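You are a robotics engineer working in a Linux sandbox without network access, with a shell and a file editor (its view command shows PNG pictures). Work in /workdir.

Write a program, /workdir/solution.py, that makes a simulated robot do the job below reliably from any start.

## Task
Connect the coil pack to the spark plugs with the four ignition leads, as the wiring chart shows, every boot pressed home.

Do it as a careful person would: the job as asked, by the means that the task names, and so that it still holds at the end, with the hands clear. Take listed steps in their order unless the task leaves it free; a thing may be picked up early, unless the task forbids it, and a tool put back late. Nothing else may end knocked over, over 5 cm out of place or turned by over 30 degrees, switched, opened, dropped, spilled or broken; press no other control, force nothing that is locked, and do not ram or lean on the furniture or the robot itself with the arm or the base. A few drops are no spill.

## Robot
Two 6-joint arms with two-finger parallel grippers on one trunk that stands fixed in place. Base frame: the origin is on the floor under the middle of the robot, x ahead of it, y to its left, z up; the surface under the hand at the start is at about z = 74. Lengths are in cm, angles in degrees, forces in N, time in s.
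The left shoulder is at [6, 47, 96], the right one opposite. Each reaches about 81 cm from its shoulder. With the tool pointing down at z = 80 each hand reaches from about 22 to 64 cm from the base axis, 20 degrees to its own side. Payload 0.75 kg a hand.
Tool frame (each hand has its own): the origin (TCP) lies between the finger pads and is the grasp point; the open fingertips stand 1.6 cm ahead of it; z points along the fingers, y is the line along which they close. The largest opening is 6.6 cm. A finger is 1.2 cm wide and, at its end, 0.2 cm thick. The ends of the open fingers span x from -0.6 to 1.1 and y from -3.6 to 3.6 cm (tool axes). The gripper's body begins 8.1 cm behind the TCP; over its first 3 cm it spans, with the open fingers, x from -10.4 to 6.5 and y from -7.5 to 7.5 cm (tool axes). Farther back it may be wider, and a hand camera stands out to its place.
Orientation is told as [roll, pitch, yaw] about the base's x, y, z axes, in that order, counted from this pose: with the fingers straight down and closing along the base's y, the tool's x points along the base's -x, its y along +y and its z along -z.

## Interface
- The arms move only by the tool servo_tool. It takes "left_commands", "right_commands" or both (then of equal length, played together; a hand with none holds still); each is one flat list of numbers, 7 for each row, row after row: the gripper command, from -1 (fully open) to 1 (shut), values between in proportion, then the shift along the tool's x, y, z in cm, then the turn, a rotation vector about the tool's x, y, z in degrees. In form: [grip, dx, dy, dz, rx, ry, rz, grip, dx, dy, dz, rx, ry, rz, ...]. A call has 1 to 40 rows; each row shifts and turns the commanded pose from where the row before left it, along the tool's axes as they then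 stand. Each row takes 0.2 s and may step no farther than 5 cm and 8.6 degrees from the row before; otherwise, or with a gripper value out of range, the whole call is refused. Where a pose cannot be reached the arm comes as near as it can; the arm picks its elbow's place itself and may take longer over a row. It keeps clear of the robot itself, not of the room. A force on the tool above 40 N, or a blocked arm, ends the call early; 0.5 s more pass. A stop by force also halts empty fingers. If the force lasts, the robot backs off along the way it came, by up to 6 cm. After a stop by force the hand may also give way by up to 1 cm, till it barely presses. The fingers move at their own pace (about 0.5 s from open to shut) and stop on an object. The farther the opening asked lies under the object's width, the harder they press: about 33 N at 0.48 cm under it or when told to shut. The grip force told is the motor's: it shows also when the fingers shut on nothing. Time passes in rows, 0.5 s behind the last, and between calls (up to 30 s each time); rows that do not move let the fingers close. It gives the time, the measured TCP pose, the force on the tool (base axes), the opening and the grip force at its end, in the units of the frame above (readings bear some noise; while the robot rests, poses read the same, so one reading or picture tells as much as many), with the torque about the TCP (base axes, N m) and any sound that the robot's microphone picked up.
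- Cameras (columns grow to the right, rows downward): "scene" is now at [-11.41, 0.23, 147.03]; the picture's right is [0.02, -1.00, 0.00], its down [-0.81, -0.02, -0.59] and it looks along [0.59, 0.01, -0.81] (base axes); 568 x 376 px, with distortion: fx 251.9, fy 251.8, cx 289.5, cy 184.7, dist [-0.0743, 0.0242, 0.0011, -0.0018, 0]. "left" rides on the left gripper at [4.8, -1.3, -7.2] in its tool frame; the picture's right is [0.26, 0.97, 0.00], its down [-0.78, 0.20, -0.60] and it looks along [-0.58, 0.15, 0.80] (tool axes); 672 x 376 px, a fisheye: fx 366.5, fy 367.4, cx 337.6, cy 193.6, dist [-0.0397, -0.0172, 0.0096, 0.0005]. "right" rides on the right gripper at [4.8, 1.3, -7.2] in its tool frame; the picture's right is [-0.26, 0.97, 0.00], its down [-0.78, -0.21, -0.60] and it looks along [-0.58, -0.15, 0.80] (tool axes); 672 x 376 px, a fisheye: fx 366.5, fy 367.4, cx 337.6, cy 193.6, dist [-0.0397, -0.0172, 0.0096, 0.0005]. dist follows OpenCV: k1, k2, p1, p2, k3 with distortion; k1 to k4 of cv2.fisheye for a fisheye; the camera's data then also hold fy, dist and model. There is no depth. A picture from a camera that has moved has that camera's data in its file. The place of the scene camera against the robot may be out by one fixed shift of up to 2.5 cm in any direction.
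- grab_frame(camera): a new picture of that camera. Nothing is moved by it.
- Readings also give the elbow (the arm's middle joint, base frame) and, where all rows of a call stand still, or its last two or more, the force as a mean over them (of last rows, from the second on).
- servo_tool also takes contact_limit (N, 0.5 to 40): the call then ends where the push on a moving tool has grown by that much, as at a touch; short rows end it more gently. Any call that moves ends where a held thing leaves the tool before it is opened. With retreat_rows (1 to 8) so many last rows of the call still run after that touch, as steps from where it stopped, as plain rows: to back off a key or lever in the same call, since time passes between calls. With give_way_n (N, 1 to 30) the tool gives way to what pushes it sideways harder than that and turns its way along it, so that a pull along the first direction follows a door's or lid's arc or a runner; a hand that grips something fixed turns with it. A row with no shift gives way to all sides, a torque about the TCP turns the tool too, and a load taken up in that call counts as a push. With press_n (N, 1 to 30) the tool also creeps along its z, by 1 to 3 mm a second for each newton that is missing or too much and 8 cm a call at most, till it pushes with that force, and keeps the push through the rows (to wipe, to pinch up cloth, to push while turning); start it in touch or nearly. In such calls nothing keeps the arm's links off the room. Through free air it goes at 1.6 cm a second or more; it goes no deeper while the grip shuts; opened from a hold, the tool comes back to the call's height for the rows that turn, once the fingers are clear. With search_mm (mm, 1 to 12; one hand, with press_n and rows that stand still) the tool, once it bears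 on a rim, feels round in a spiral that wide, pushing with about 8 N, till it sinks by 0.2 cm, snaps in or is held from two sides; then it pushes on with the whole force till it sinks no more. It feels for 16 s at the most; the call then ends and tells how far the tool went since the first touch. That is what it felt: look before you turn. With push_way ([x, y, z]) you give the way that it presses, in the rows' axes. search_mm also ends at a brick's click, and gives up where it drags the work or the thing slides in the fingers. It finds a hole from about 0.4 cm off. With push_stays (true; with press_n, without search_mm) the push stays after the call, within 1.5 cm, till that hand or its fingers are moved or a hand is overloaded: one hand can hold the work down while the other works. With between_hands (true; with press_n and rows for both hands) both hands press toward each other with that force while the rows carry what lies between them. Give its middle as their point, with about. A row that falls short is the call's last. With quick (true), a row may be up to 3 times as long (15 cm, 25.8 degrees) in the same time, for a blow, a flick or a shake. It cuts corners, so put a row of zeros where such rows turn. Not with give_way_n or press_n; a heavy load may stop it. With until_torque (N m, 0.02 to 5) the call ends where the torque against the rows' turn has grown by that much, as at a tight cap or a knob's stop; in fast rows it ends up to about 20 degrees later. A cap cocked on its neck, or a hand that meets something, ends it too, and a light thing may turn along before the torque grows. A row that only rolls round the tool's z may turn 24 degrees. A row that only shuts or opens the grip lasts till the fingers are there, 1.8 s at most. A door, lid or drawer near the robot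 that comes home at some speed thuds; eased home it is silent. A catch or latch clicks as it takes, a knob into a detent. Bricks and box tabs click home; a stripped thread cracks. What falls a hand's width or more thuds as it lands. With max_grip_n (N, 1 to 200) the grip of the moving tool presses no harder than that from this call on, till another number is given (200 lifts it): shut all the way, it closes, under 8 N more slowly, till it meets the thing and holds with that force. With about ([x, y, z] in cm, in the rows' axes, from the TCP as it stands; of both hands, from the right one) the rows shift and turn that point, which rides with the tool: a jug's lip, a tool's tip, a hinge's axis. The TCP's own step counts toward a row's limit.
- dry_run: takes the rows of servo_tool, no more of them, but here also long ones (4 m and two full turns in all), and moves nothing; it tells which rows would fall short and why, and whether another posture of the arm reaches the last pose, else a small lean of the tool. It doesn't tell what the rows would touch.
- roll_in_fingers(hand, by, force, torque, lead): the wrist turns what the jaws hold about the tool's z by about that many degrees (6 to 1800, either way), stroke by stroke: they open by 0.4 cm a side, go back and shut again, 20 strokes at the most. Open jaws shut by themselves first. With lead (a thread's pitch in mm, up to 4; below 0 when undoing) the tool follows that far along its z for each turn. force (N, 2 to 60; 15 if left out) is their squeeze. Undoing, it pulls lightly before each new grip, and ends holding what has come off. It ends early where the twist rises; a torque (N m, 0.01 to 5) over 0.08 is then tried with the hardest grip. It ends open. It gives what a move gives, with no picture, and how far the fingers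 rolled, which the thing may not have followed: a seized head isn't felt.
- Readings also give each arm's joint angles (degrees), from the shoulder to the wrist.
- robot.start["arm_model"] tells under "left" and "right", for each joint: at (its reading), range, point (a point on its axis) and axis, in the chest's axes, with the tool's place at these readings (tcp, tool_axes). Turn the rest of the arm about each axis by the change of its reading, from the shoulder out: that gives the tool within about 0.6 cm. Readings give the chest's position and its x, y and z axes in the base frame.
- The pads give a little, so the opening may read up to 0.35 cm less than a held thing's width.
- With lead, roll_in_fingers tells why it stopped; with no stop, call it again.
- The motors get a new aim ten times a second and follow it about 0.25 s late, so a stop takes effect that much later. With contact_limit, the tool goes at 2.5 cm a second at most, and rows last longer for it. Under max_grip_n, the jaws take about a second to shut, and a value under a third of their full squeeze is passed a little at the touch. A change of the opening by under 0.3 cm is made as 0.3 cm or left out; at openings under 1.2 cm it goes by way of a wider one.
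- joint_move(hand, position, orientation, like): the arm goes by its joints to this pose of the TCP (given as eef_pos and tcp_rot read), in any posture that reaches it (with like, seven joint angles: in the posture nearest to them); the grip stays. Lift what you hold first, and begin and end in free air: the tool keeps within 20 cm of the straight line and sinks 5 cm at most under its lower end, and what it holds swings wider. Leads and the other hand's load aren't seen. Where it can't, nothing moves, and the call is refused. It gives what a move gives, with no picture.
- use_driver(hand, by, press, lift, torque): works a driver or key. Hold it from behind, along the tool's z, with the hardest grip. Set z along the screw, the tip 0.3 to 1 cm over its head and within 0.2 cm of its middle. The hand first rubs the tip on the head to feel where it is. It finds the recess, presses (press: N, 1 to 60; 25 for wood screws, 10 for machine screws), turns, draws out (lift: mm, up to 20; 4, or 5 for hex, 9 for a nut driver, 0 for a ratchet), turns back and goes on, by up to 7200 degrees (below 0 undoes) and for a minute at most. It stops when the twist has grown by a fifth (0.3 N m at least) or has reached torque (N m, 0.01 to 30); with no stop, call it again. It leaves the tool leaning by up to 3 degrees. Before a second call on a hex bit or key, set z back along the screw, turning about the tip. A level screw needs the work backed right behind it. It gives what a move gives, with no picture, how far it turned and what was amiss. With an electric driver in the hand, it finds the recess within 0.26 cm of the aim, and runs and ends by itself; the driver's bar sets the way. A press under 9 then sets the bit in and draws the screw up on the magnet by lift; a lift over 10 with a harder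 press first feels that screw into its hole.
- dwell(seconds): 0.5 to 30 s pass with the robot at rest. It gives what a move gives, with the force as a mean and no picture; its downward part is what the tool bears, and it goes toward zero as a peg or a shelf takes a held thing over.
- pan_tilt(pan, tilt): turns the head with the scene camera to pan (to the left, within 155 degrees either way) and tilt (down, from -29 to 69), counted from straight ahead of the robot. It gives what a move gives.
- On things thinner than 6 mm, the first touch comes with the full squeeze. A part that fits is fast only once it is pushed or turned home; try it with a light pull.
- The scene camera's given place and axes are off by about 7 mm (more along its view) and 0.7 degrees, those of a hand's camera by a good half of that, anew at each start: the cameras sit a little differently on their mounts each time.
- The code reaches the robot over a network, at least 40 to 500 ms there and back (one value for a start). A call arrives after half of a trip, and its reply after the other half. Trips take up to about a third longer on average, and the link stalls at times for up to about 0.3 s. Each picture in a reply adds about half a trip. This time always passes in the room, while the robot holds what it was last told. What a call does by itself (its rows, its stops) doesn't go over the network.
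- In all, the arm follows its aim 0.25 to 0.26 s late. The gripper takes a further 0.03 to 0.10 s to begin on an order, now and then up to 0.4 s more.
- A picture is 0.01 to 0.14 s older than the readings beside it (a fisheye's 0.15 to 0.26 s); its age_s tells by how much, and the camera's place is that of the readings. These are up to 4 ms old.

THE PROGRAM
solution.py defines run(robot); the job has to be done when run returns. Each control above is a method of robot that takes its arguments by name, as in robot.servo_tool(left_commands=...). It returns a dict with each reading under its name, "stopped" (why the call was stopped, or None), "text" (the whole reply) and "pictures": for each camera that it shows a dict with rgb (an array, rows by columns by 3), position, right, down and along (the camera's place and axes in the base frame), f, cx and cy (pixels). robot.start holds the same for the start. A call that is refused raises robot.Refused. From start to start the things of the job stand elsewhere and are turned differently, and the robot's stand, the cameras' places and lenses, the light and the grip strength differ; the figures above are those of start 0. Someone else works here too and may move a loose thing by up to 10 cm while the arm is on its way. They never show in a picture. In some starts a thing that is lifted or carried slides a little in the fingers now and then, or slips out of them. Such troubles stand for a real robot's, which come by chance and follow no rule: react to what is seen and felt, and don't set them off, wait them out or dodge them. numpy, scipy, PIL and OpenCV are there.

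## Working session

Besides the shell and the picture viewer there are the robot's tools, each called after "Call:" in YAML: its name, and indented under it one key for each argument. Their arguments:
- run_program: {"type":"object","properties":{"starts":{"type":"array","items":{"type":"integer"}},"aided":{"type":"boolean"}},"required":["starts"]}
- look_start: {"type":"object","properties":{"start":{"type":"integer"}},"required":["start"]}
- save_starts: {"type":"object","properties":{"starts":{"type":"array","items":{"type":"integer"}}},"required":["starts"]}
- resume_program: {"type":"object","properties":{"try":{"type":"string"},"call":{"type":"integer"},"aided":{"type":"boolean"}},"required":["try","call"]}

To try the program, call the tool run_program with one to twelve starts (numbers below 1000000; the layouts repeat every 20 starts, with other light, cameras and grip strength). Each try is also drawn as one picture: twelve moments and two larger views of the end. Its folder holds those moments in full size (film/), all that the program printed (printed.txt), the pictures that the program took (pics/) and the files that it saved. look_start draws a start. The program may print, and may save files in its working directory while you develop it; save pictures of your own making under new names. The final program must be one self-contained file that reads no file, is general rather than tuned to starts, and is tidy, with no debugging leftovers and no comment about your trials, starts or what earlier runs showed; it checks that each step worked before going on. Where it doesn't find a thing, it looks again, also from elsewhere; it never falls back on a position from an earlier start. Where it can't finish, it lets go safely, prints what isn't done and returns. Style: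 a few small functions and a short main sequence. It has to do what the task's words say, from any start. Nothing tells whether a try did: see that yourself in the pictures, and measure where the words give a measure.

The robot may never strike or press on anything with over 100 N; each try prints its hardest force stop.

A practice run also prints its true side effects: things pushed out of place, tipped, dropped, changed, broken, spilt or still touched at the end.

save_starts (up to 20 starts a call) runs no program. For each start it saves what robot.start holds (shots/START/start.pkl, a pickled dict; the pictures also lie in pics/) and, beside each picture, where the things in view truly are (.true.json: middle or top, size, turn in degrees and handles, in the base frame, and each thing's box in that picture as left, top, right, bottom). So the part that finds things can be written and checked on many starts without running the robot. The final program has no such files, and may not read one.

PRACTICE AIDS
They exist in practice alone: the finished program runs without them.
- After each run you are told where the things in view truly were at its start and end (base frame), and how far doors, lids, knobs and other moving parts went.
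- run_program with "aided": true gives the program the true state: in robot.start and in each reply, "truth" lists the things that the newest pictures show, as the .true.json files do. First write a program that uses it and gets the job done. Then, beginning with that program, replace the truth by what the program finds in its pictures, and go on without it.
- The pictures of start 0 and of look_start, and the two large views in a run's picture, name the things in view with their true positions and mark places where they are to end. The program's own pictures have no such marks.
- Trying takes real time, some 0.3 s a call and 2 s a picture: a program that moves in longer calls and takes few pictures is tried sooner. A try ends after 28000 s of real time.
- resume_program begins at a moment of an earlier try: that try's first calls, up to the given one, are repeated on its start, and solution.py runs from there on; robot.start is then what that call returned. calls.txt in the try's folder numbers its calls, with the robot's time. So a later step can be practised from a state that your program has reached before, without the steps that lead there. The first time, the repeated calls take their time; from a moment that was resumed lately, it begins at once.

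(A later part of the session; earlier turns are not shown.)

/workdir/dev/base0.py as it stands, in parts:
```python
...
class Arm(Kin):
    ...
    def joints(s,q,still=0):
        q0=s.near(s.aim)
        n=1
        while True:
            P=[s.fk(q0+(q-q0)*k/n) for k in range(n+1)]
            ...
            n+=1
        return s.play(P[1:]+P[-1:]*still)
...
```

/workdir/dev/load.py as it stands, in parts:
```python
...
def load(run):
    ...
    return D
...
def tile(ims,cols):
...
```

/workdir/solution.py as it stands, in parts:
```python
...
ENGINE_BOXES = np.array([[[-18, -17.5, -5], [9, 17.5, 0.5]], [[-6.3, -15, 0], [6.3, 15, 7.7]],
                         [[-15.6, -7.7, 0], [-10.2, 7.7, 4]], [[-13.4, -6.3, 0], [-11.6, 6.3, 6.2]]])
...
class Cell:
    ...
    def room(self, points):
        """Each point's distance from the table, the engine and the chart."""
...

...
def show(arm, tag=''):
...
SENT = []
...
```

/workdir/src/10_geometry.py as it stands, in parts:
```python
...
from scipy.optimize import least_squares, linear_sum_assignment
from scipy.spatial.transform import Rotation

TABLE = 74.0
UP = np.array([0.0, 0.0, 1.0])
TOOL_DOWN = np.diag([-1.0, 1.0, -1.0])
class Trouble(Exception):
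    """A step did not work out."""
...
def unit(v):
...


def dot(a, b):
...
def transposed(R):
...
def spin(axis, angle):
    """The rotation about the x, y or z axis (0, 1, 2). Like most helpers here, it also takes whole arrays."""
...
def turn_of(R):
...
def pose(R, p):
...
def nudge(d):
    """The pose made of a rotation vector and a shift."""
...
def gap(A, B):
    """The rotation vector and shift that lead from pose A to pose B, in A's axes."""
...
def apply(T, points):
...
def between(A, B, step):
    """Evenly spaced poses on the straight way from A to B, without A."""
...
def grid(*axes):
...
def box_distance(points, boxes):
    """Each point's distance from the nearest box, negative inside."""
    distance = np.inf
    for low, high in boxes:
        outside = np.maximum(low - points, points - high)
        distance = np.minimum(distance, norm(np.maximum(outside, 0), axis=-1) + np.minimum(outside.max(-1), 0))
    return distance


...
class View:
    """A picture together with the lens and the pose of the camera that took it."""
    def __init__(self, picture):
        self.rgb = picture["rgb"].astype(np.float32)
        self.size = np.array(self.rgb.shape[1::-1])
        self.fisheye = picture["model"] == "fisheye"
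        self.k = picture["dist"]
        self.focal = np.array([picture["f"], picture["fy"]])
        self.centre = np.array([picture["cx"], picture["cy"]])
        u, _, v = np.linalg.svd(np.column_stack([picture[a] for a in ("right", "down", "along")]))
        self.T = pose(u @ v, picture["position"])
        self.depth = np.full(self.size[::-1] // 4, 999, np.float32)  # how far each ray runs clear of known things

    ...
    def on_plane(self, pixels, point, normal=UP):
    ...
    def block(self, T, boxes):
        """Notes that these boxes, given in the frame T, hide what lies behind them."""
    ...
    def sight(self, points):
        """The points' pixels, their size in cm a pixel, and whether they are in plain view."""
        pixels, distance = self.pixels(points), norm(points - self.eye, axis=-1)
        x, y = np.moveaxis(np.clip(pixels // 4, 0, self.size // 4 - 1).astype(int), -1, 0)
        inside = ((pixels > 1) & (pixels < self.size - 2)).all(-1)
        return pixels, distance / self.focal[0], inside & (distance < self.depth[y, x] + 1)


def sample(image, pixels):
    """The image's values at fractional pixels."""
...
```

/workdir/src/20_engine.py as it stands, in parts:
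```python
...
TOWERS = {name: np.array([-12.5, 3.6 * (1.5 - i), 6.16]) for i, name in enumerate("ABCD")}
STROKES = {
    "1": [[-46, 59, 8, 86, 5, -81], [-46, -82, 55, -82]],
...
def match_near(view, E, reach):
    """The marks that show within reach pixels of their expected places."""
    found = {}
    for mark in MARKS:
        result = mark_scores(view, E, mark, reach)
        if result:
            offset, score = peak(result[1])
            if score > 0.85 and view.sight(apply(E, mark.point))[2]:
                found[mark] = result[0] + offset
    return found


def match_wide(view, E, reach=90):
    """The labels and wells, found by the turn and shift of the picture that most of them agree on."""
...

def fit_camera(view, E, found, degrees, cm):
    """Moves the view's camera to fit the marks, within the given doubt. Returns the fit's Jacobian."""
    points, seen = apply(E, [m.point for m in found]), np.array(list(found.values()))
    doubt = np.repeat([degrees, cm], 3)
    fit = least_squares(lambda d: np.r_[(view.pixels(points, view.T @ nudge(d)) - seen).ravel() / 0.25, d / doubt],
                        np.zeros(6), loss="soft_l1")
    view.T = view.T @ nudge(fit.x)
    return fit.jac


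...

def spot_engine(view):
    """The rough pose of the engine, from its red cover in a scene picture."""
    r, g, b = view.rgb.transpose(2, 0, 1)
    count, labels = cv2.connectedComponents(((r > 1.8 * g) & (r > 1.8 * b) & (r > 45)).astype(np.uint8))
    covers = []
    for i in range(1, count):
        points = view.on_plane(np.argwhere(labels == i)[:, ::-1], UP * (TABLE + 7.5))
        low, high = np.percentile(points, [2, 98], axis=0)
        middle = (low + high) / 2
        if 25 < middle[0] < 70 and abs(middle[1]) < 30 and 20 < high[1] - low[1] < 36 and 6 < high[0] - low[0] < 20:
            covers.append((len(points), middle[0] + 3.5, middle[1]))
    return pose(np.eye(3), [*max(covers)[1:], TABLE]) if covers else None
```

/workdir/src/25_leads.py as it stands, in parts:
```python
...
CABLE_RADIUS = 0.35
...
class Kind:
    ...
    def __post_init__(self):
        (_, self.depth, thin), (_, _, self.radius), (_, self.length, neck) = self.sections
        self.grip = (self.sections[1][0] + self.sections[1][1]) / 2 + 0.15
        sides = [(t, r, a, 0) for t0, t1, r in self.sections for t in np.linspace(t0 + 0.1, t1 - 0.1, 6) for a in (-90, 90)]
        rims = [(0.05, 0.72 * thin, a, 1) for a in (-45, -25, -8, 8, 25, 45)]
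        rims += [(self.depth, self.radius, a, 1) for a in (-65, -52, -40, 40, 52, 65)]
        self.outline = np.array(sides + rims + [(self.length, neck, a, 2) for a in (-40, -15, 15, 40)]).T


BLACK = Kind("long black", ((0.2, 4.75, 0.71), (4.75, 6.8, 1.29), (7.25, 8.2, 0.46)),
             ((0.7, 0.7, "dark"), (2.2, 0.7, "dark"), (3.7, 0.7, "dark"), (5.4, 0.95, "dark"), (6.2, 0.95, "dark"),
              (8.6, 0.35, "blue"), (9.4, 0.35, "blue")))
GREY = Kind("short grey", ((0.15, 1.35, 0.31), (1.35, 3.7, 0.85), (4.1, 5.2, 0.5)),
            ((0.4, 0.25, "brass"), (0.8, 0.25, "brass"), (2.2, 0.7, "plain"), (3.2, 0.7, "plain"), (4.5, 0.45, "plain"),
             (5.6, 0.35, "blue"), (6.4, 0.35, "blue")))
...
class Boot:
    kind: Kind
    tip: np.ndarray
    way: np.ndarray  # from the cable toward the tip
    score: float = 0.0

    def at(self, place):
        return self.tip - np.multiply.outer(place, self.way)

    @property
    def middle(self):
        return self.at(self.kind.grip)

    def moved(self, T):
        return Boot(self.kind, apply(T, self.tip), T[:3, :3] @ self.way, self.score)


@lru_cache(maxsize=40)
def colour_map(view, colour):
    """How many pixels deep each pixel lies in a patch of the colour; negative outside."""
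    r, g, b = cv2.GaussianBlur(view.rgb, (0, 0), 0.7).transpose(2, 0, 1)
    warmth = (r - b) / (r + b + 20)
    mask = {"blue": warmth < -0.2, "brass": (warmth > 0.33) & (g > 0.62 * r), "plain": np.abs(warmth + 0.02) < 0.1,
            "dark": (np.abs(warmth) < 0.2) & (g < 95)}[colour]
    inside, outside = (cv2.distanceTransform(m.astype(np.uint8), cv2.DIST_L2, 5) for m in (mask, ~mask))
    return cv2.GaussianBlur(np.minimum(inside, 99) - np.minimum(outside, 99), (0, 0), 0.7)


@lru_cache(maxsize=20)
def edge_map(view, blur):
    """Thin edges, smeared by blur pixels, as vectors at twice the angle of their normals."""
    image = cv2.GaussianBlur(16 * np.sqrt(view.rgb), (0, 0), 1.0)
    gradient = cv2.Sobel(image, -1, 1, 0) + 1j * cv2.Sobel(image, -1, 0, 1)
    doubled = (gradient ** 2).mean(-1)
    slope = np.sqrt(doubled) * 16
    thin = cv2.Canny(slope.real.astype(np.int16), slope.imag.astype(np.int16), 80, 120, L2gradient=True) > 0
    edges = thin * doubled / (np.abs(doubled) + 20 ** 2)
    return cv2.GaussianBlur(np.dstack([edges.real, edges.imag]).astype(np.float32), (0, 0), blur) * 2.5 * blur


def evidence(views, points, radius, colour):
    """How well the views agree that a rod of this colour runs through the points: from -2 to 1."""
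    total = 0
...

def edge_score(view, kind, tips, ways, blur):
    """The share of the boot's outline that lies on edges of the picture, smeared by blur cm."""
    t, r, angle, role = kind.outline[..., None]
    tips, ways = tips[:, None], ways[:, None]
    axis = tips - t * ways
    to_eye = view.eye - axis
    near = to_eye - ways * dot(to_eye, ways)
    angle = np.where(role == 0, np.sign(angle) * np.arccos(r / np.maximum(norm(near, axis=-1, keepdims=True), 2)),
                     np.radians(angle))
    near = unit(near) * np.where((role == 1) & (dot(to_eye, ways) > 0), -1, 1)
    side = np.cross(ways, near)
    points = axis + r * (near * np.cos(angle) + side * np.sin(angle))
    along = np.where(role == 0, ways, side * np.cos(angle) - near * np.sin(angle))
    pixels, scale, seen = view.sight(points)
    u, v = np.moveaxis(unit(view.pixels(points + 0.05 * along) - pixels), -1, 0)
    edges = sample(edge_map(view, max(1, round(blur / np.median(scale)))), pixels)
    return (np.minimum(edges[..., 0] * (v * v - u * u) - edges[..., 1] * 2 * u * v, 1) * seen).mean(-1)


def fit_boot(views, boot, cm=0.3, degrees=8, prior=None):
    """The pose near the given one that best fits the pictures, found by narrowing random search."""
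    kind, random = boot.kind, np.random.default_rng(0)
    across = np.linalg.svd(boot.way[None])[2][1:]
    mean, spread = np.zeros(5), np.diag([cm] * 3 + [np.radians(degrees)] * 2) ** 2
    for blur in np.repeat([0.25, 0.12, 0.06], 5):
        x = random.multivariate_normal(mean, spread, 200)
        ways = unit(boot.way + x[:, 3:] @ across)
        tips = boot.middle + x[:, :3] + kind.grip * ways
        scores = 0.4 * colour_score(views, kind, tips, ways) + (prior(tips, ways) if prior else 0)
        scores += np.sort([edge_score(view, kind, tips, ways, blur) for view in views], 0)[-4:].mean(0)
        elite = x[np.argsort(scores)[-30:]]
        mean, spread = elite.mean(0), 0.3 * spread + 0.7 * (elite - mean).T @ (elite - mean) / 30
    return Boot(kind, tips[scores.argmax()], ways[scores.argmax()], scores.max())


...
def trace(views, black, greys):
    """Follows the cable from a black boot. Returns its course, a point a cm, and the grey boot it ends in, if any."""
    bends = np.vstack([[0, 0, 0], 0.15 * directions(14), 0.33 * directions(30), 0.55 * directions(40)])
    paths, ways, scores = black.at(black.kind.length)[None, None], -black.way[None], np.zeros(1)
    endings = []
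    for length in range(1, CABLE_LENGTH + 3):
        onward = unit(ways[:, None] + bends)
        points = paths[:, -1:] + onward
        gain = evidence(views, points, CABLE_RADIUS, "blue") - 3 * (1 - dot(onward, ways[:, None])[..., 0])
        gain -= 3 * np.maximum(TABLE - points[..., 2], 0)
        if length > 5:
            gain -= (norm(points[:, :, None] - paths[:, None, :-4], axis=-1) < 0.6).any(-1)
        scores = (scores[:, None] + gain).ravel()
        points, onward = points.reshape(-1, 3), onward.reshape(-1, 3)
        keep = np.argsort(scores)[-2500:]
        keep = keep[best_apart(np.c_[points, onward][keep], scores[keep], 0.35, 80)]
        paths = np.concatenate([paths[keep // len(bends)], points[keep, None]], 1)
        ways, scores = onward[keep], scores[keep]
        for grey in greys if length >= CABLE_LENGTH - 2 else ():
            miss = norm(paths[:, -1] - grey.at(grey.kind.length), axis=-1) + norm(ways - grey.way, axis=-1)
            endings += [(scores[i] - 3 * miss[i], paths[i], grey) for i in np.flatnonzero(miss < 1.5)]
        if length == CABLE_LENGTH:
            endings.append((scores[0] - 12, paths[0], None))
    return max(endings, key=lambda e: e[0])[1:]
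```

View /workdir/tmp/a.png

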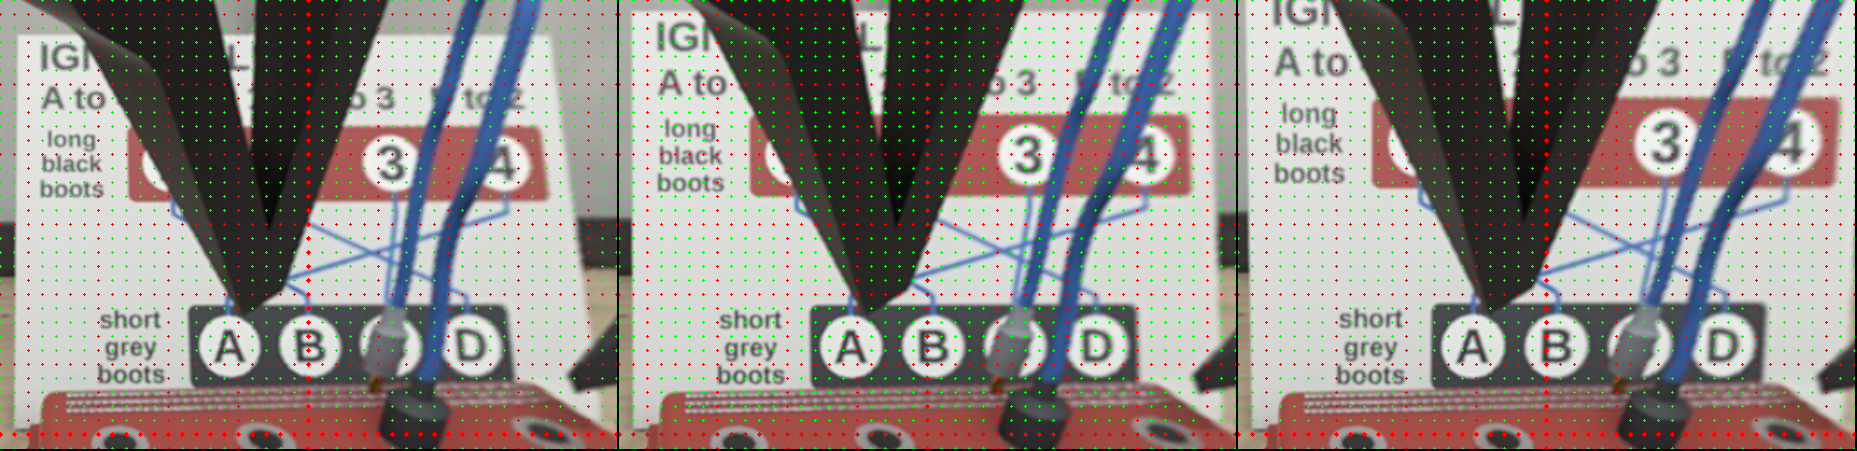

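```bash
cd /workdir; python - <<'E'
s=open('src/10_geometry.py').read()
s=s.replace("from scipy.spatial.transform","from scipy.spatial import cKDTree\nfrom scipy.spatial.transform")
s=s.replace('''    distance = np.inf
    for low, high in boxes:
        outside = np.maximum(low - points, points - high)
        distance = np.minimum(distance, norm(np.maximum(outside, 0), axis=-1) + np.minimum(outside.max(-1), 0))
    return distance
''','''    distance, xyz = np.inf, np.moveaxis(points, -1, 0).astype(np.float32, order="C")
    for low, high in np.float32(boxes):
        outside = np.array([np.maximum(a - x, x - b) for a, x, b in zip(low, xyz, high)])
        distance = np.minimum(distance, norm(np.maximum(outside, 0), axis=0) + np.minimum(outside.max(0), 0))
    return distance


def short(have, want):
    """How far a measure falls short of what is wanted."""
    return np.maximum(np.subtract(want, have), 0)
''')
s=s.replace("distance < self.depth[y, x] + 1)","distance < self.depth[y, x] + 0.6)")
s=s.replace('''        self.depth = np.full(''','''        self.anchored = False  # whether the pose was checked against the engine's landmarks
        self.depth = np.full(''')
open('src/10_geometry.py','w').write(s)

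s=open('src/20_engine.py').read()
s=s.replace('''STROKES = {''','''ENGINE_BOXES = np.array([[[-18, -17.5, -5], [9, 17.5, 0.5]], [[-6.2, -15, 0], [6.2, 15, 7.5]],
                         [[-15.6, -7.7, 0], [-10.2, 7.7, 3.95]]]
                        + [[p - [0.8, 0.8, 3], p + [0.8, 0.8, 0]] for p in TOWERS.values()])
STROKES = {''')
a=s.index('def fit_camera');b=s.index('def spot_engine')
s=s[:a]+'''def fit_camera(view, E, found, guess, doubt):
    """Moves the view's camera to fit the marks, within the doubt (degrees, cm) of the guess. Returns the Jacobian."""
    points, seen = apply(E, [m.point for m in found]), np.array(list(found.values()))
    fit = least_squares(lambda d: np.r_[(view.pixels(points, guess @ nudge(d)) - seen).ravel() / 0.25,
                                        d / np.repeat(doubt, 3)], gap(guess, view.T), loss="soft_l1")
    view.T = guess @ nudge(fit.x)
    return fit.jac


def register(view, E, rough):
    """Sets the view's camera by the engine's marks. Returns the pose's covariance, or None with too few marks."""
    guess, doubt, least = (view.T, (4, 2), 6) if rough else (view.T, (0.4, 0.15), 3)
    found = match_wide(view, E) if rough else {}
    if len(found) >= 4:
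        fit_camera(view, E, found, guess, doubt)
    for reach in (9, 3):
        found = match_near(view, E, reach)
        if len(found) < least:
            view.T = guess
            return None
        J = fit_camera(view, E, found, guess, doubt)
    view.anchored = True
    return inv(J.T @ J)


'''+s[b:]
s=s.replace("if score > 0.85 and view.sight(apply(E, mark.point))[2]:","if score > 0.85 and view.sight(apply(E, mark.point + [-0.2, 0, 0.2]))[2]:")
s+='''

# ---------------------------------------------------------------- the wiring chart
# Chart frame: at the middle of the board's lower edge, x into the board, y to the left, z up along it.

CHART_BOX = np.array([[[0, -21, 0], [8, 21, 30]]])
CHART_DOTS = np.array([[0, 9.25 - 8.3 * i, 20.0] for i in range(4)] + [[0, 5.3 - 5.85 * i, 6.3] for i in range(4)])


def chart_pose(x, y, yaw):
    return pose(spin(2, yaw) @ spin(1, 28), [x, y, TABLE])


def white_dots(view, C):
    """The pixels of the white discs that carry the chart's labels, and their places on a board at the pose C."""
    pale = cv2.GaussianBlur(view.rgb.min(-1), (0, 0), 0.8)
    contours, _ = cv2.findContours((pale > 0.68 * np.percentile(pale, 95)).astype(np.uint8), cv2.RETR_LIST,
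                                   cv2.CHAIN_APPROX_NONE)
    dots = []
    for contour in (c for c in contours if len(c) > 40):
        rim = apply(inv(C), view.on_plane(contour[:, 0], C[:3, 3], C[:3, 0]))
        radii = norm(rim - rim.mean(0), axis=-1)
        if 1.7 < radii.mean() < 3.1 and radii.std() < 0.07 * radii.mean():
            dots.append([*cv2.fitEllipse(contour)[0], *rim.mean(0)])
    return np.hsplit(np.reshape(dots, (-1, 5)), [2])


def read_chart(view, pixels, places, C):
    """The tower for each well, by the blue lines between the eight discs, and the chart's pose; None if unclear."""
    if len(pixels) != 8:
        return None
    pixels = pixels[np.lexsort([-places[:, 1], places[:, 2] < np.median(places[:, 2])])]
    fit = least_squares(lambda x: (view.pixels(apply(chart_pose(*x[:3]) @ nudge(np.r_[x[3:], 0, 0, 0, 0]), CHART_DOTS))
                                   - pixels).ravel(), [*C[:2, 3], 0, 0, 0])
    C = chart_pose(*fit.x[:3])
    dots = view.on_plane(pixels, C[:3, 3], C[:3, 0])
    r, _, b = cv2.GaussianBlur(view.rgb, (0, 0), 0.7).transpose(2, 0, 1)
    blueness, stub = (b - r) / (b + r + 20), 3.8 * C[:3, 2]
    inked = np.zeros((4, 4))
    for i, j in itertools.product(range(4), repeat=2):
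        line = np.linspace(dots[i] - stub, dots[4 + j] + stub, 40)[:, None] + grid([0], *[(-0.2, 0, 0.2)] * 2) @ C[:3, :3].T
        inked[i, j] = (sample(blueness, view.pixels(line)).max(1) > 0.12).mean()
    wells, towers = linear_sum_assignment(-inked)
    if np.abs(fit.fun).max() > 8 or inked[wells, towers].min() < 0.85:
        return None
    return {"1234"[i]: "ABCD"[j] for i, j in zip(wells, towers)}, C
'''
open('src/20_engine.py','w').write(s)

s=open('src/25_leads.py').read()
s=s.replace('''        self.grip = (self.sections[1][0] + self.sections[1][1]) / 2 + 0.15
''','''        self.grip = self.sections[1][1] - 0.65
''')
s=s.replace('''    score: float = 0.0

    def at''','''    score: float = 0.0
    squash: np.ndarray = field(default_factory=lambda: np.eye(3))  # how a grip flattens it

    def at''')
s=s.replace('''    def moved(self, T):
        return Boot(self.kind, apply(T, self.tip), T[:3, :3] @ self.way, self.score)
''','''    @property
    def across(self):
        return np.linalg.svd(self.way[None])[2][1:]

    def moved(self, T):
        return Boot(self.kind, apply(T, self.tip), T[:3, :3] @ self.way, self.score)

    def points(self):
        """Points a cable's radius under the surface."""
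        ring = spin(2, np.arange(0, 360, 45))[:, 0, :2] @ self.across
        return np.vstack([self.at(t) + ring * (r - CABLE_RADIUS)
                          for t0, t1, r in self.kind.sections for t in np.arange(t0 + 0.3, t1, 0.7)])


@dataclass(eq=False)
class Lead:
    black: Boot
    cable: np.ndarray  # from the black boot on
    grey: Boot = None

    def moved(self, T):
        return Lead(self.black.moved(T), apply(T, self.cable), self.grey and self.grey.moved(T))

    def points(self, but=None):
        """Points all over the lead, leaving out one boot and the cable right behind it."""
        cable = self.cable if but is None else self.cable[norm(self.cable - but.at(but.kind.length), axis=-1) > 2.5]
        return np.vstack([cable] + [boot.points() for boot in (self.black, self.grey) if boot and boot is not but])

    def course(self):
        """The middle line from tip to tip, five points a cm."""
        line = np.vstack([self.black.at(np.arange(8.0)), self.cable] + ([self.grey.at(np.arange(4.0, -1, -1))] if self.grey else []))
        return np.linspace(line[:-1], line[1:], 5, endpoint=False, axis=1).reshape(-1, 3)
''')
s=s.replace("def edge_score(view, kind, tips, ways, blur):","def edge_score(view, kind, tips, ways, blur, squash=np.eye(3)):")
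s=s.replace("    near = to_eye - ways * dot(to_eye, ways)\n","    near = (to_eye - ways * dot(to_eye, ways)) @ inv(squash)\n")
s=s.replace("points = axis + r * (near * np.cos(angle) + side * np.sin(angle))","points = axis + r * (near * np.cos(angle) + side * np.sin(angle)) @ squash")
s=s.replace("along = np.where(role == 0, ways, side * np.cos(angle) - near * np.sin(angle))","along = np.where(role == 0, ways, (side * np.cos(angle) - near * np.sin(angle)) @ squash)")
s=s.replace('''    across = np.linalg.svd(boot.way[None])[2][1:]
''','').replace("x[:, 3:] @ across","x[:, 3:] @ boot.across")
s=s.replace("edge_score(view, kind, tips, ways, blur) for view in views], 0)[-4:]","edge_score(view, kind, tips, ways, blur, boot.squash) for view in views], 0)[-4:]")
s=s.replace('''"""Follows the cable from a black boot. Returns its course, a point a cm, and the grey boot it ends in, if any."""''','''"""The lead that begins in a black boot: its cable, a point a cm, and which of the grey boots it ends in."""''')
s=s.replace("    return max(endings, key=lambda e: e[0])[1:]","    return Lead(black, *max(endings, key=lambda e: e[0])[1:])")
open('src/25_leads.py','w').write(s)
E
cat > src/30_arm.py <<'E'


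# ---------------------------------------------------------------- the arms

FLANGE = np.array([[0.0, 0.0, 1.0], [0.0, 1.0, 0.0], [-1.0, 0.0, 0.0]])
MID_POSTURE = np.array([55.0, 25.0, 80.0, 0.0, 70.0, 20.0])
ERROR_DOUBT = np.r_[1.2, 1.0, 1.2, 3.0, 2.0, 3.0, [0.3] * 6, [0.4] * 3, [0.35] * 3]
SAG = np.array([0.0, -0.6, -0.2, 0.0, 0.0, 0.0])  # the lead that a joint needs against gravity
FRICTION = np.array([0.25, 0.55, 0.45, 0.25, 0.2, 0.3])  # and against its friction
WIDEST = 6.6
HAND_BOXES = np.array([[[-2.3, -7.7, -10], [2.3, 7.7, -7.5]], [[2.3, -2.5, -9.5], [6.5, 2.5, -7.2]],
                       [[-10.4, -3, -13.5], [0, 3, -10]], [[-3.5, -3.5, -22], [3.5, 3.5, -10]]])
HAND_POINTS = np.vstack([grid(*map(np.linspace, low, high, np.int_((high - low) / 3.2) + 2)) for low, high in HAND_BOXES])
FINGER = np.array([[1.6, -0.5, 1.1, 0.25], [0, -0.9, 1.5, 0.9], [-1.5, -1.4, 1.9, 1.6], [-3, -2, 2.4, 2.3],
                   [-5.3, -2.7, 3.1, 2.8]])  # sections: z, from x, to x, thickness


def finger_sections(z):
    return [np.interp(-z, -FINGER[:, 0], FINGER[:, k]) for k in (1, 2, 3)]


def finger_points(opening):
    """Points along the edges of both fingers, in the tool frame."""
    z = np.array([1.6, 0.8, 0, -1, -2, -3.2, -4.5, -6])
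    x0, x1, thick = finger_sections(z)
    return np.vstack([np.column_stack([x, side * (opening / 2 + out * thick), z])
                      for side in (-1, 1) for x in (x0, (x0 + x1) / 2, x1) for out in (0, 1)])


def finger_boxes(opening, slices):
    """Both fingers as stacks of boxes in the tool frame."""
    z = 1.6 - 9.1 * np.linspace(0, 1, slices + 1) ** 1.5
    x0, x1, thick = finger_sections((z[1:] + z[:-1]) / 2)
    inner = np.full(slices, opening / 2)
    return np.vstack([np.transpose([[x0, y0, z[1:]], [x1, y1, z[:-1]]], (2, 0, 1))
                      for y0, y1 in ((inner, inner + thick), (-inner - thick, -inner))])


class Arm:
    """One arm. Its poses and joint angles q are the true ones: readings corrected by the calibration."""

    def __init__(self, robot, side):
        model = robot.start["arm_model"][side]
        points = np.array(model["point"])
        upper = points[3] - points[1]
        self.robot, self.side, self.sign = robot, side, 1 if side == "left" else -1
        self.mirror = np.array([-self.sign, 1, 1, -self.sign, 1, -self.sign])
        self.shoulder = points[1] + robot.start["chest position"]
        self.lengths = norm(upper), norm(points[5] - points[3]), norm(model["tcp"] - points[5])
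        self.bend = np.degrees(np.arctan2(norm(upper[:2]), upper[2])) * np.sign(upper[0]) - model["at"][1]
        self.limits = np.delete(model["range"], 2, 0) + np.array([7, -7])
        self.errors = np.zeros(18)  # joint offsets, joint slopes, the camera's turn and shift on its mount
        self.reading, self.opening = robot.start, WIDEST
        self.aim = self.read_pose()
        self.field = View(robot.start["pictures"][side])  # the camera's field of view, in the tool frame
        self.field.T = self.mount = inv(self.aim) @ self.field.T
        self.field.block(np.eye(4), finger_boxes(WIDEST - 0.3, 20))
        self.taken_at = None  # where the thing in the fingers was picked up

    def chain(self, q):
        """The elbow, the wrist and the tool's pose."""
        a = np.moveaxis(q * self.mirror, -1, 0)
        base = spin(2, a[0])
        elbow = self.shoulder + (base @ spin(1, a[1] + self.bend - 90))[..., 0] * self.lengths[0]
        fore = base @ spin(1, a[1] + a[2] - 90)
        wrist = elbow + fore[..., 0] * self.lengths[1]
        hand = fore @ spin(0, a[3]) @ spin(1, a[4]) @ spin(0, a[5])
        return elbow, wrist, pose(hand @ FLANGE, wrist + hand[..., 0] * self.lengths[2])

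    def tool(self, q):
        return self.chain(q)[2]

    def solve(self, T):
        """The joint angles for a pose, with the elbow up and the wrist bent forward; a stretched arm if too far."""
        upper, fore, hand = self.lengths
        x, y, z = np.moveaxis(apply(T, [0, 0, -hand]) - self.shoulder, -1, 0)
        fold = np.arccos(np.clip((x * x + y * y + z * z - upper ** 2 - fore ** 2) / (2 * upper * fore), -1, 1))
        lean = np.arctan2(np.hypot(x, y), z) - np.arctan2(fore * np.sin(fold), upper + fore * np.cos(fold))
        swing, lean, fold = np.degrees([np.arctan2(y, x), lean, fold])
        M = transposed(spin(2, swing) @ spin(1, lean + fold - 90)) @ T[..., :3, :3] @ FLANGE.T
        M = np.moveaxis(M, (-2, -1), (0, 1))
        wrist = np.arctan2(M[1, 0], -M[2, 0]), np.arccos(np.clip(M[0, 0], -1, 1)), np.arctan2(M[0, 1], M[0, 2])
        return np.stack([swing, lean - self.bend, fold + self.bend, *np.degrees(wrist)], -1) * self.mirror

    def ease(self, q):
        """How many degrees the joints are from their limits and from a stretched elbow or wrist."""
        inside = np.minimum(q - self.limits[:, 0], self.limits[:, 1] - q).min(-1)
        return np.minimum.reduce([inside, q[..., 2] - 27, q[..., 4] - 12, 150 - q[..., 2]])

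    def slip(self, q, errors=None):
        """What the true joint angles have beyond their readings."""
        errors = self.errors if errors is None else errors
        return errors[:6] + errors[6:12] * np.radians(q - MID_POSTURE)

    def camera(self, q_read, errors=None):
        errors = self.errors if errors is None else errors
        return self.tool(q_read + self.slip(q_read, errors)) @ self.mount @ nudge(errors[12:])

    def read(self, name):
        return self.reading[f"{self.side}_{name}"]

    def read_pose(self):
        R = Rotation.from_euler("xyz", self.read("tcp_rot"), degrees=True).as_matrix()
        return pose(R @ TOOL_DOWN, self.read("eef_pos"))

    @property
    def q(self):
        q = self.solve(self.read_pose())
        return q + self.slip(q)

    @property
    def T(self):
        return self.tool(self.q)

    def relax(self):
        """Sets the commanded pose to where the arm is, which ends any push."""
        self.aim = self.read_pose()
        angles = Rotation.from_matrix(self.aim[:3, :3] @ TOOL_DOWN).as_euler("xyz", degrees=True)
        self.reading = self.robot.joint_move(hand=self.side, position=self.aim[:3, 3].tolist(),
                                             orientation=angles.tolist(), like=self.read("joint angles"))

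    def send(self, poses, **options):
        """Plays commanded poses, one a row."""
        rows = []
        for B in poses:
            d = gap(self.aim, B)
            n = int(max(1, np.ceil(norm(d[:3]) / 8.4), np.ceil(norm(d[3:]) / 4.8)))
            start = self.aim
            for k in range(1, n + 1):
                step = gap(self.aim, start @ nudge(d * k / n))
                rows.append([1 - 2 * self.opening / WIDEST, *step[3:], *step[:3]])
                self.aim = start @ nudge(d * k / n)
        for i in range(0, len(rows), 40):
            commands = {self.side + "_commands": np.ravel(rows[i:i + 40]).tolist()}
            self.reading = self.robot.servo_tool(**commands, **options)
            stopped = self.reading["stopped"]
            if stopped:
                self.relax()
                raise Trouble(f"the {self.side} arm was stopped ({stopped})")

    def follow(self, path, **options):
        """Runs through true joint angles, leading each joint by what it trails."""
        lead = SAG + FRICTION * np.tanh(np.diff([self.q, *path], axis=0) / 0.15)
        self.send(self.tool(path - self.slip(path - self.slip(path)) + lead), **options)

    def line(self, T, step=2.0, **options):
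        self.follow(self.solve(between(self.T, T, step)), **options)

    def fingers(self, opening):
        self.opening = opening
        self.send([self.aim] * 2)

    def correct(self, point, goal, R, fine=0.03):
        """One command that takes a point of the tool frame to the goal, with a lead against the joints' friction."""
        q, read, ordered = self.q, self.solve(self.read_pose()), self.solve(self.aim)
        need = self.solve(pose(R, goal - R @ point)) - q
        need[3:] *= np.abs(need[3:]) > 0.4
        need[:3] = 0
        here = apply(self.tool(q + need), point)
        J = (apply(self.tool(q + need + np.eye(6)[:3]), point) - here).T
        need[:3] = np.linalg.solve(J, goal - here)
        least = SAG + 0.6 * FRICTION * np.sign(need)
        lead = np.where(need > 0, np.maximum(ordered - read, least), np.minimum(ordered - read, least))
        moves = np.abs(need) * np.r_[norm(J, axis=0), 1, 1, 1] > fine
        self.send([self.tool(np.where(moves, read + need + lead, ordered))])

    def settle(self, point, goal, R, within, tries=8):
        """Works a point of the tool frame onto the goal. Returns how far off it stays."""
        for _ in range(tries):
            if norm(goal - apply(self.T, point)) < within:
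                break
            self.correct(point, goal, R, within / 2)
        return norm(goal - apply(self.T, point))

    def press(self, force, rows=12):
        """Pushes straight down, giving way sideways. Tells whether something snapped."""
        self.send([self.aim] * rows, press_n=force, push_way=(-UP @ self.aim[:3, :3]).tolist(), give_way_n=1)
        self.aim = self.read_pose()
        return "snap" in str(self.reading.get("heard"))
E
cat > src/40_room.py <<'E'


# ---------------------------------------------------------------- moving about and looking

class Cell:
    """The robot and what it knows of the room."""

    def __init__(self, robot):
        self.robot = robot
        self.arms = [Arm(robot, "left"), Arm(robot, "right")]
        self.random = np.random.default_rng(0)
        self.engine = self.chart = None
        self.sightings = []
        self.fitted = {}  # the leads on the engine, by well
        self.loose = {arm: [] for arm in self.arms}  # the leads that lie about
        self.mind()

    def other(self, arm):
        return self.arms[arm is self.arms[0]]

    def mind(self, but=None, without=None):
        """Makes the known leads the obstacles, except for one boot or one whole lead."""
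        leads = [lead for lead in itertools.chain(self.fitted.values(), *self.loose.values()) if lead is not without]
        own = [lead for lead in leads if but is not None and but in (lead.black, lead.grey)]
        self.obstacles = cKDTree(np.vstack([np.zeros(3)] + [lead.points(but if lead in own else None) for lead in leads]))

    def from_things(self, points):
        """Each point's distance from the engine and the chart; from anywhere the chart may be, till it is found."""
        local = apply(inv(self.engine), points)
        if self.chart is None:
            chart = np.maximum(0.85 * (8.5 - local[..., 0]) + 0.4 * local[..., 2], np.abs(local[..., 1]) - 36)
            chart = np.maximum(chart, local[..., 2] - 28)
        else:
            chart = box_distance(apply(inv(self.chart), points), CHART_BOX) - 0.7
        return np.minimum(box_distance(local, ENGINE_BOXES), chart)

    def from_room(self, points):
        return np.minimum(self.from_things(points), points[..., 2] - TABLE)

    def from_leads(self, points, reach=4):
        return np.minimum(self.obstacles.query(points, distance_upper_bound=reach)[0], reach) - CABLE_RADIUS

    def from_arm(self, arm, points):
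        elbow, wrist, T = arm.chain(arm.q)
        hand = box_distance(apply(inv(T), points), np.vstack([HAND_BOXES, finger_boxes(arm.read("width"), 2)]))
        share = np.clip(dot(points - elbow, wrist - elbow) / dot(wrist - elbow, wrist - elbow), 0, 1)
        return np.minimum(hand, norm(points - elbow - share * (wrist - elbow), axis=-1) - 4.5)

    def clearances(self, arm, q, opening, load=None):
        """How far the fingers (with their load) and the rest of the hand stay from solid things, and all from leads."""
        elbow, wrist, T = arm.chain(q)
        fingers = apply(T, finger_points(opening) if load is None else np.vstack([finger_points(opening), load]))
        body = np.concatenate([apply(T, HAND_POINTS), np.linspace(elbow, wrist, 7, axis=-2) - 4 * UP], -2)
        solid = [np.minimum(self.from_room(p), self.from_arm(self.other(arm), p) - 2).min(-1) for p in (fingers, body)]
        return np.stack([*solid, self.from_leads(np.concatenate([fingers, body], -2)).min(-1)], -1)

    def route(self, arm, goal, load=None, strain=None):
        """A way to the goal in joint space, bent to keep clear of things; None if there is none."""
        start, wanted = arm.q, np.array([2.5, 3.0, 2.0])
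        least = np.minimum(self.clearances(arm, np.array([start, goal]), arm.opening, load).min(0), wanted)

        def way(bends, steps):
            t = np.linspace(0, 1, steps + 1)[:, None]
            bend = (bends[..., None, :6] * (1 - t) + bends[..., None, 6:] * t) * np.abs(np.sin(np.pi * t)) ** 0.8
            return start + (goal - start) * t + bend

        def judge(q):
            clear, T = self.clearances(arm, q, arm.opening, load), arm.tool(q)
            faults = short(clear, wanted) ** 2 @ [2, 2, 1] + 0.3 * short(arm.ease(q), 3) ** 2 + (strain(T) if strain else 0)
            lengths = norm(np.diff(T[..., :3, 3], axis=-2), axis=-1) + 0.1 * norm(np.diff(q, axis=-2), axis=-1)
            return ((0.3 + faults[..., 1:] + faults[..., :-1]) * lengths).sum(-1), clear.min(-2), arm.ease(q).min(-1)

        best, spread = np.zeros(12), np.tile([16, 14, 22, 0, 15, 0], 2)
        _, clear, ease = judge(way(best, 24))
        if (clear < least - 0.1).any() or ease < 0 or strain:
            for _ in range(5):
                bends = best + spread * np.vstack([np.zeros(12), self.random.normal(size=(50, 12))])
                elite = bends[np.argsort(judge(way(bends, 14))[0])[:8]]
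                best, spread = elite[0], 0.35 * spread + 0.5 * elite.std(0)
            _, clear, ease = judge(way(best, 30))
        if (clear[:2] < np.minimum(least[:2], 1.2) - 0.4).any() or ease < min(-4, arm.ease(start) - 1):
            return None
        fine = way(best, 200)
        effort = np.maximum(norm(np.diff(arm.tool(fine)[:, :3, 3], axis=0), axis=-1) / 3.5,
                            np.abs(np.diff(fine, axis=0)).max(-1) / 7).cumsum() * (1 if load is None else 1.5)
        shares = (1 - np.cos(np.linspace(0, np.pi, int(1.25 * effort[-1]) + 3)[1:])) / 2
        return fine[1:][np.searchsorted(effort / effort[-1], shares)]

    def travel(self, arm, goal, **options):
        path = self.route(arm, goal, **options)
        if path is None:
            raise Trouble(f"the {arm.side} arm finds no way to {arm.tool(goal)[:3, 3].round()}")
        arm.follow(path)

    def resting(self, arm):
        return arm.solve(pose(spin(2, -20 * arm.sign) @ TOOL_DOWN, [29, 40 * arm.sign, 104]))

    def rest(self, arm):
        if np.abs(arm.q - self.resting(arm)).max() > 6:
            self.travel(arm, self.resting(arm))

    def snapshot(self, arm):
        """A picture from a hand at rest, placed by the arm's joints."""
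        arm.send([arm.aim])
        view = View(self.robot.grab_frame(camera=arm.side)["pictures"][arm.side])
        view.q_read = arm.solve(view.T @ inv(arm.mount))
        view.T = arm.camera(view.q_read)
        view.block(arm.T, finger_boxes(arm.read("width") + 0.2 * (arm.opening == 0), 20))
        return view

    def look(self, arm, anchor=True):
        """A picture from a hand that knows what is hidden in it; placed by the engine's marks where these show."""
        view, other = self.snapshot(arm), self.other(arm)
        view.block(other.T, np.vstack([HAND_BOXES, finger_boxes(other.read("width"), 12)]))
        view.block(self.engine, ENGINE_BOXES)
        if self.chart is not None:
            view.block(self.chart, CHART_BOX)
        if anchor:
            register(view, self.engine, rough=False)
        return view

    def aimed(self, arm, target, azimuth, elevation, roll, distance):
        """The joint angles that point the hand's camera at a target."""
        R = spin(2, azimuth) @ spin(1, elevation)
        eye = target - R[..., 0] * np.expand_dims(distance, -1)
        R = R @ spin(0, roll) @ FLANGE @ spin(2, 90 + 15 * arm.sign) @ spin(0, -8)
        return arm.solve(pose(R, eye) @ inv(arm.mount @ nudge(arm.errors[12:])))

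    def safe_to_look(self, arm, q):
        q = q[arm.ease(q) > 3]
        return q[(self.clearances(arm, q, WIDEST) > [4.5, 4.5, 3.5]).all(-1)]

    def go_to_first(self, arm, postures):
        """Moves the open hand to the first of the postures that it finds a way to."""
        arm.opening = WIDEST
        path = next((p for p in (self.route(arm, q) for q in postures[:4]) if p is not None), None)
        if path is not None:
            arm.follow(path)
        return path is not None

    def viewpoints(self, arm, targets, distance):
        """Postures to look from, and what each would tell about the places of the targets."""
        n, draw = 1500, self.random.uniform
        aims = targets.mean(0) + (self.random.choice(targets, n) - targets.mean(0)) * draw(0, 0.6, (n, 1))
        q = self.aimed(arm, aims + draw(-0.12, 0.12, (n, 3)) * distance, draw(-150, 60, n) * arm.sign, draw(12, 88, n),
                       draw(-50, 50, n), distance * draw(1, 1.35, n))
        q = self.safe_to_look(arm, q)[:220]
        T = arm.tool(q)
        pixels, _, seen = arm.field.sight(apply(inv(T), targets))
        seen &= (np.abs(pixels / arm.field.size - 0.5) < 0.46).all(-1)
        eyes = apply(T, arm.mount[:3, 3])[:, None]
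        rays = (targets[:, None] + unit(eyes - targets)[:, :, None] * np.arange(1.6, 18, 1.1)[:, None])[seen]
        clear = np.minimum(self.from_things(rays), self.from_arm(self.other(arm), rays)).min(-1) > 0
        weights = seen * 1.0
        weights[seen] = clear * np.where(self.from_leads(rays, 1.2).min(-1) > 0.45, 1, 0.1)
        return q, knowledge(eyes, targets, weights)

    def watch(self, arms, targets, count, distance, earlier=()):
        """Takes that many more pictures, each from where it tells most about the places of the targets."""
        views = list(earlier)
        for _ in range(count):
            known = 0.05 * np.eye(3) + sum(knowledge(view.eye, targets, view.sight(targets)[2]) for view in views)
            choices = []
            for arm in arms:
                q, news = self.viewpoints(arm, targets, distance)
                gain = np.linalg.slogdet(known + news)[1].mean(-1) - 0.002 * np.abs(q - arm.q).max(-1)
                choices.append((gain.max(initial=-99), arm, q[np.argsort(-gain)]))
            for _, arm, q in sorted(choices, key=lambda choice: -choice[0]):
                if self.go_to_first(arm, q):
                    views.append(self.look(arm))
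                    break
        return views

    def calibrate(self, arm):
        """Takes a picture of the engine, and fits the engine's pose and both arms' errors to all such pictures."""
        view = self.snapshot(arm)
        covariance = register(view, self.engine, rough=True)
        if covariance is None:
            return
        weight = np.linalg.cholesky(inv(covariance + np.diag([0.1] * 3 + [0.05] * 3) ** 2)).T
        self.sightings.append((arm, view.q_read, inv(self.engine) @ view.T, weight))

        def unpack(x):
            return pose(spin(2, x[0]), [x[1], x[2], TABLE]), dict(zip(self.arms, x[3:].reshape(2, -1)))

        def misfit(x):
            E, errors = unpack(x)
            seen = [W @ gap(E @ local, a.camera(q, errors[a])) for a, q, local, W in self.sightings]
            return np.r_[np.ravel(seen), x[3:] / np.tile(ERROR_DOUBT, 2)]

        x = np.r_[turn_of(self.engine[:3, :3])[2], self.engine[:2, 3], self.arms[0].errors, self.arms[1].errors]
        self.engine, errors = unpack(least_squares(misfit, x, loss="soft_l1", f_scale=2, max_nfev=8, x_scale="jac").x)
        for a in self.arms:
            a.errors = errors[a]


def knowledge(eye, targets, weights):
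    """What a look from the eye tells about each target's place: much across the line of sight, nothing along it."""
    ray = unit(targets - eye)[..., None]
    return (np.eye(3) - ray * transposed(ray)) * (weights * (30 / norm(targets - eye, axis=-1)) ** 2)[..., None, None]


def find_engine(cell):
    """Clears the head's view and finds the engine roughly."""
    for arm in cell.arms:
        arm.relax()
        arm.line(arm.tool(cell.resting(arm)), step=3)
    for tilt in (52, 45, 60):
        cell.robot.pan_tilt(pan=0, tilt=tilt)
        cell.engine = spot_engine(View(cell.robot.grab_frame(camera="scene")["pictures"]["scene"]))
        if cell.engine is not None:
            return
    raise Trouble("the engine is not in sight")


def calibrate_arms(cell):
    """Lets each hand look at the engine from many sides, which tells how far its readings are off."""
    changes = grid((0, -12, 12, -25, 25), (0, -10, 10, -20), (0, -25, 25), (0, 4, 8))
    changes = changes[np.argsort(norm(changes / [12, 10, 25, 4], axis=-1))]
    for arm in cell.arms:
        for wish in ((25, 55, 0), (55, 35, 0), (60, 65, 70), (90, 60, 30), (-10, 40, 0), (0, 70, -60), (30, 28, -30)):
            angles = (np.r_[wish, 28] + changes) * [-arm.sign, 1, -arm.sign, 1]
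            if cell.go_to_first(arm, cell.safe_to_look(arm, cell.aimed(arm, apply(cell.engine, [-7, 0, 5]), *angles.T))):
                cell.calibrate(arm)
        cell.rest(arm)
        if sum(sighting[0] is arm for sighting in cell.sightings) < 4:
            raise Trouble(f"the {arm.side} hand's camera does not find the engine")


def find_wiring(cell):
    """Reads from the chart which tower belongs to each well."""
    x, y = apply(cell.engine, [12, 0, 0])[:2]
    for attempt, shift in enumerate((3, 0, 10, 0, -16, 0, 12, 0)):
        C, arm = chart_pose(x, y + shift, 0), cell.arms[attempt % 2]
        angles = grid(np.arange(-40, 41, 10), (25, 33, 41), (-25, 0, 25), (34, 38, 42))
        angles = angles[np.argsort(norm((angles - [0, 30, 0, 38]) / [15, 10, 15, 6], axis=-1))]
        if cell.go_to_first(arm, cell.safe_to_look(arm, cell.aimed(arm, apply(C, [0, -3, 16]), *angles.T))):
            view = cell.look(arm)
            cell.rest(arm)
            pixels, places = white_dots(view, C)
            result = read_chart(view, pixels, places, C)
            if result:
                wiring, cell.chart = result
                return wiring
            if len(places) >= 3:
                y = apply(C, places.mean(0) + [0, 3.3, 0])[1]
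    raise Trouble("the wiring chart cannot be read")
E
cat > dev/spy.py <<'E'


import pickle, time, traceback, os
np.set_printoptions(linewidth=220, suppress=True, precision=2)
LOG = []; SENT = []; STATES = {}; G = {}
_out = open('notes.txt', 'w')
def note(*a):
    r = G.get('robot')
    print('#%d t%.0f c%.0f' % (r.n, r.time, time.process_time()) if r else '', *a, file=_out, flush=True)
class Spy:
    def __init__(s, robot):
        s._r = robot; s.start = robot.start; s.Refused = robot.Refused; s.n = 0; s.truth = robot.start.get('truth'); s.time = 0; G['robot'] = s
    def __getattr__(s, name):
        f = getattr(s._r, name)
        def call(**kw):
            r = f(**kw); s.n += 1; s.truth = r.get('truth', s.truth); s.time = r.get('time', s.time)
            extra = {k: v for k, v in r.items() if not k.startswith(('left', 'right', 'chest', 'head')) and k not in ('text', 'truth', 'pictures', 'time', 'taken', 'stops so far') and not k.startswith('stopped in') and v}
            odd = [l[:150] for l in r['text'].split('\n') if 'reach' in l or 'short' in l and 'grey' not in l]
            if extra or odd: note('   call', name, {k: v for k, v in kw.items() if not isinstance(v, list)}, extra, odd or '')
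            return r
        return call
def wrap(owner, name, after):
    f = owner[name] if isinstance(owner, dict) else getattr(owner, name)
    def g(*a, **k):
        r = f(*a, **k); after(r, *a, **k); return r
    owner.__setitem__(name, g) if isinstance(owner, dict) else setattr(owner, name, g)
def plain(x):
    if isinstance(x, Boot): return dict(boot=x.kind is BLACK, tip=x.tip, way=x.way, score=x.score, squash=x.squash)
    if isinstance(x, Lead): return dict(lead=[plain(x.black), x.cable, plain(x.grey)])
    if isinstance(x, View): return x.index
    if isinstance(x, Arm): return x.side
    if isinstance(x, (list, tuple)): return [plain(y) for y in x]
    if isinstance(x, dict): return {plain(k): plain(v) for k, v in x.items()}
    return x
def unplain(x):
    if isinstance(x, dict) and 'boot' in x: return Boot(BLACK if x['boot'] else GREY, x['tip'], x['way'], x['score'], x['squash'])
    if isinstance(x, dict) and 'lead' in x: return Lead(*map(unplain, x['lead']))
    if isinstance(x, list): return [unplain(y) for y in x]
    if isinstance(x, dict): return {k: unplain(v) for k, v in x.items()}
    return x
VIEWS = []
def _looked(view, cell, arm, **k):
    view.index = len(VIEWS)
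    VIEWS.append({**view.__dict__, 'rgb': cv2.imencode('.jpg', view.rgb.astype(np.uint8), [cv2.IMWRITE_JPEG_QUALITY, 97, cv2.IMWRITE_JPEG_SAMPLING_FACTOR, cv2.IMWRITE_JPEG_SAMPLING_FACTOR_444])[1], 'depth': view.depth.astype(np.float16), 'tool': arm.T, 'side': arm.side, 'n': arm.robot.n, 'truth': arm.robot.truth})
wrap(Cell, 'look', _looked)
def _sent(r, self, poses, **options):
    SENT.append(dict(side=self.side, n=self.robot.n, rows=len(poses), before=self.solve(poses[-2]) if len(poses) > 1 else None, aim=self.solve(self.aim), read=self.solve(self.read_pose()), F=self.read('contact_force'), options=options, w=self.read('width')))
wrap(Arm, 'send', _sent)
def keep(tag, **kw): LOG.append(dict(tag=tag, n=G['robot'].n, **plain(kw)))
def state(cell): return plain(dict(engine=cell.engine, chart=cell.chart, errors=[a.errors for a in cell.arms], fitted=cell.fitted, loose=cell.loose, extra=getattr(cell, 'home', None), readings=[{k: v for k, v in a.reading.items() if k != 'pictures'} for a in cell.arms], aims=[a.aim for a in cell.arms], openings=[a.opening for a in cell.arms]))
def dump(cell):
    pickle.dump(dict(log=LOG, sent=SENT, views=VIEWS, states=STATES, start={**cell.robot.start}, **state(cell)), open('log.pkl', 'wb'))
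def truth_boots(truth):
    out = []
    for t in truth or []:
        if 'boot' in t['name']:
            a, b = np.radians([t['yaw'] + 90, t['tilt']])
            out.append(('black' if 'black' in t['name'] else 'grey', np.array(t['centre']), -np.array([np.cos(a) * np.sin(b), np.sin(a) * np.sin(b), np.cos(b)])))
    return out
def restore(robot, run, call):
    D = pickle.load(open(f'/workdir/runs/{run}/log.pkl', 'rb')); S = D['states'][call]
    now = robot.start; robot.start = D['start']; robot.n = call
    cell = Cell(robot); cell.engine, cell.chart = S['engine'], S['chart']
    cell.fitted = unplain(S['fitted']); cell.loose = {a: unplain(S['loose'][a.side]) for a in cell.arms}
    if S['extra'] is not None: cell.home = S['extra']
    for a, e, aim, o in zip(cell.arms, S['errors'], S['aims'], S['openings']):
        a.errors = e; a.reading = now; a.aim = aim; a.opening = o
    cell.mind()
    return cell
E
cat > dev/exp11.py <<'E'
def run(robot):
    robot=Spy(robot);cell=Cell(robot)
    wrap(globals(),'white_dots',lambda r,*a:note('dots',len(r[0])))
    try:
        find_engine(cell);calibrate_arms(cell);note(len(cell.sightings),cell.engine[:3,3])
        note(find_wiring(cell),cell.chart[:3,3],turn_of(cell.chart[:3,:3]));STATES[robot.n]=state(cell)
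    except Exception: note(traceback.format_exc())
    dump(cell)
E
cat src/[1-4]*.py dev/spy.py dev/exp11.py > solution.py; python -c "
import os;os.chdir('tmp');exec(open('../solution.py').read())"; cat dev/fake.py
```

```text
import pickle,sys
exec(open('solution.py').read().replace("open('notes.txt', 'w')","sys.stdout"))
class F: pass
r=F();r.start=pickle.load(open('shots/0/start.pkl','rb'))
cell=Cell(r);cell.engine=pose(np.eye(3),[43.4,0,74])
for a in cell.arms:
    print(a.q,r.start[a.side+'_joint angles'],a.bend,a.lengths,cell.rest(a))
    a.reading={a.side+'_tcp_rot':[0,0,0],a.side+'_eef_pos':[29,40*a.sign,104]}
for ex,ey in((41,6),(55,-6),(55,6)):
  cell.engine=pose(np.eye(3),[ex,ey,74])
  for arm in cell.arms:
    for azimuth, elevation, roll in ((25, 55, 0), (55, 35, 0), (60, 65, 70), (90, 60, 30), (-10, 40, 0),(0, 70, -60), (30, 28, -30)):
        t=apply(cell.engine, [-7, 0, 5])
        q=next(cell.viewpoints(arm,t, -azimuth * arm.sign, elevation, 28, -roll * arm.sign),None)
        if q is None: print('none');continue
        v=View(r.start['pictures'][arm.side]);v.T=arm.camera(q)
        print(arm.side,q.round(),v.pixels(t).round(),arm.tool(q)[:3,3].round(),cell.route(arm,q) is not None)
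```

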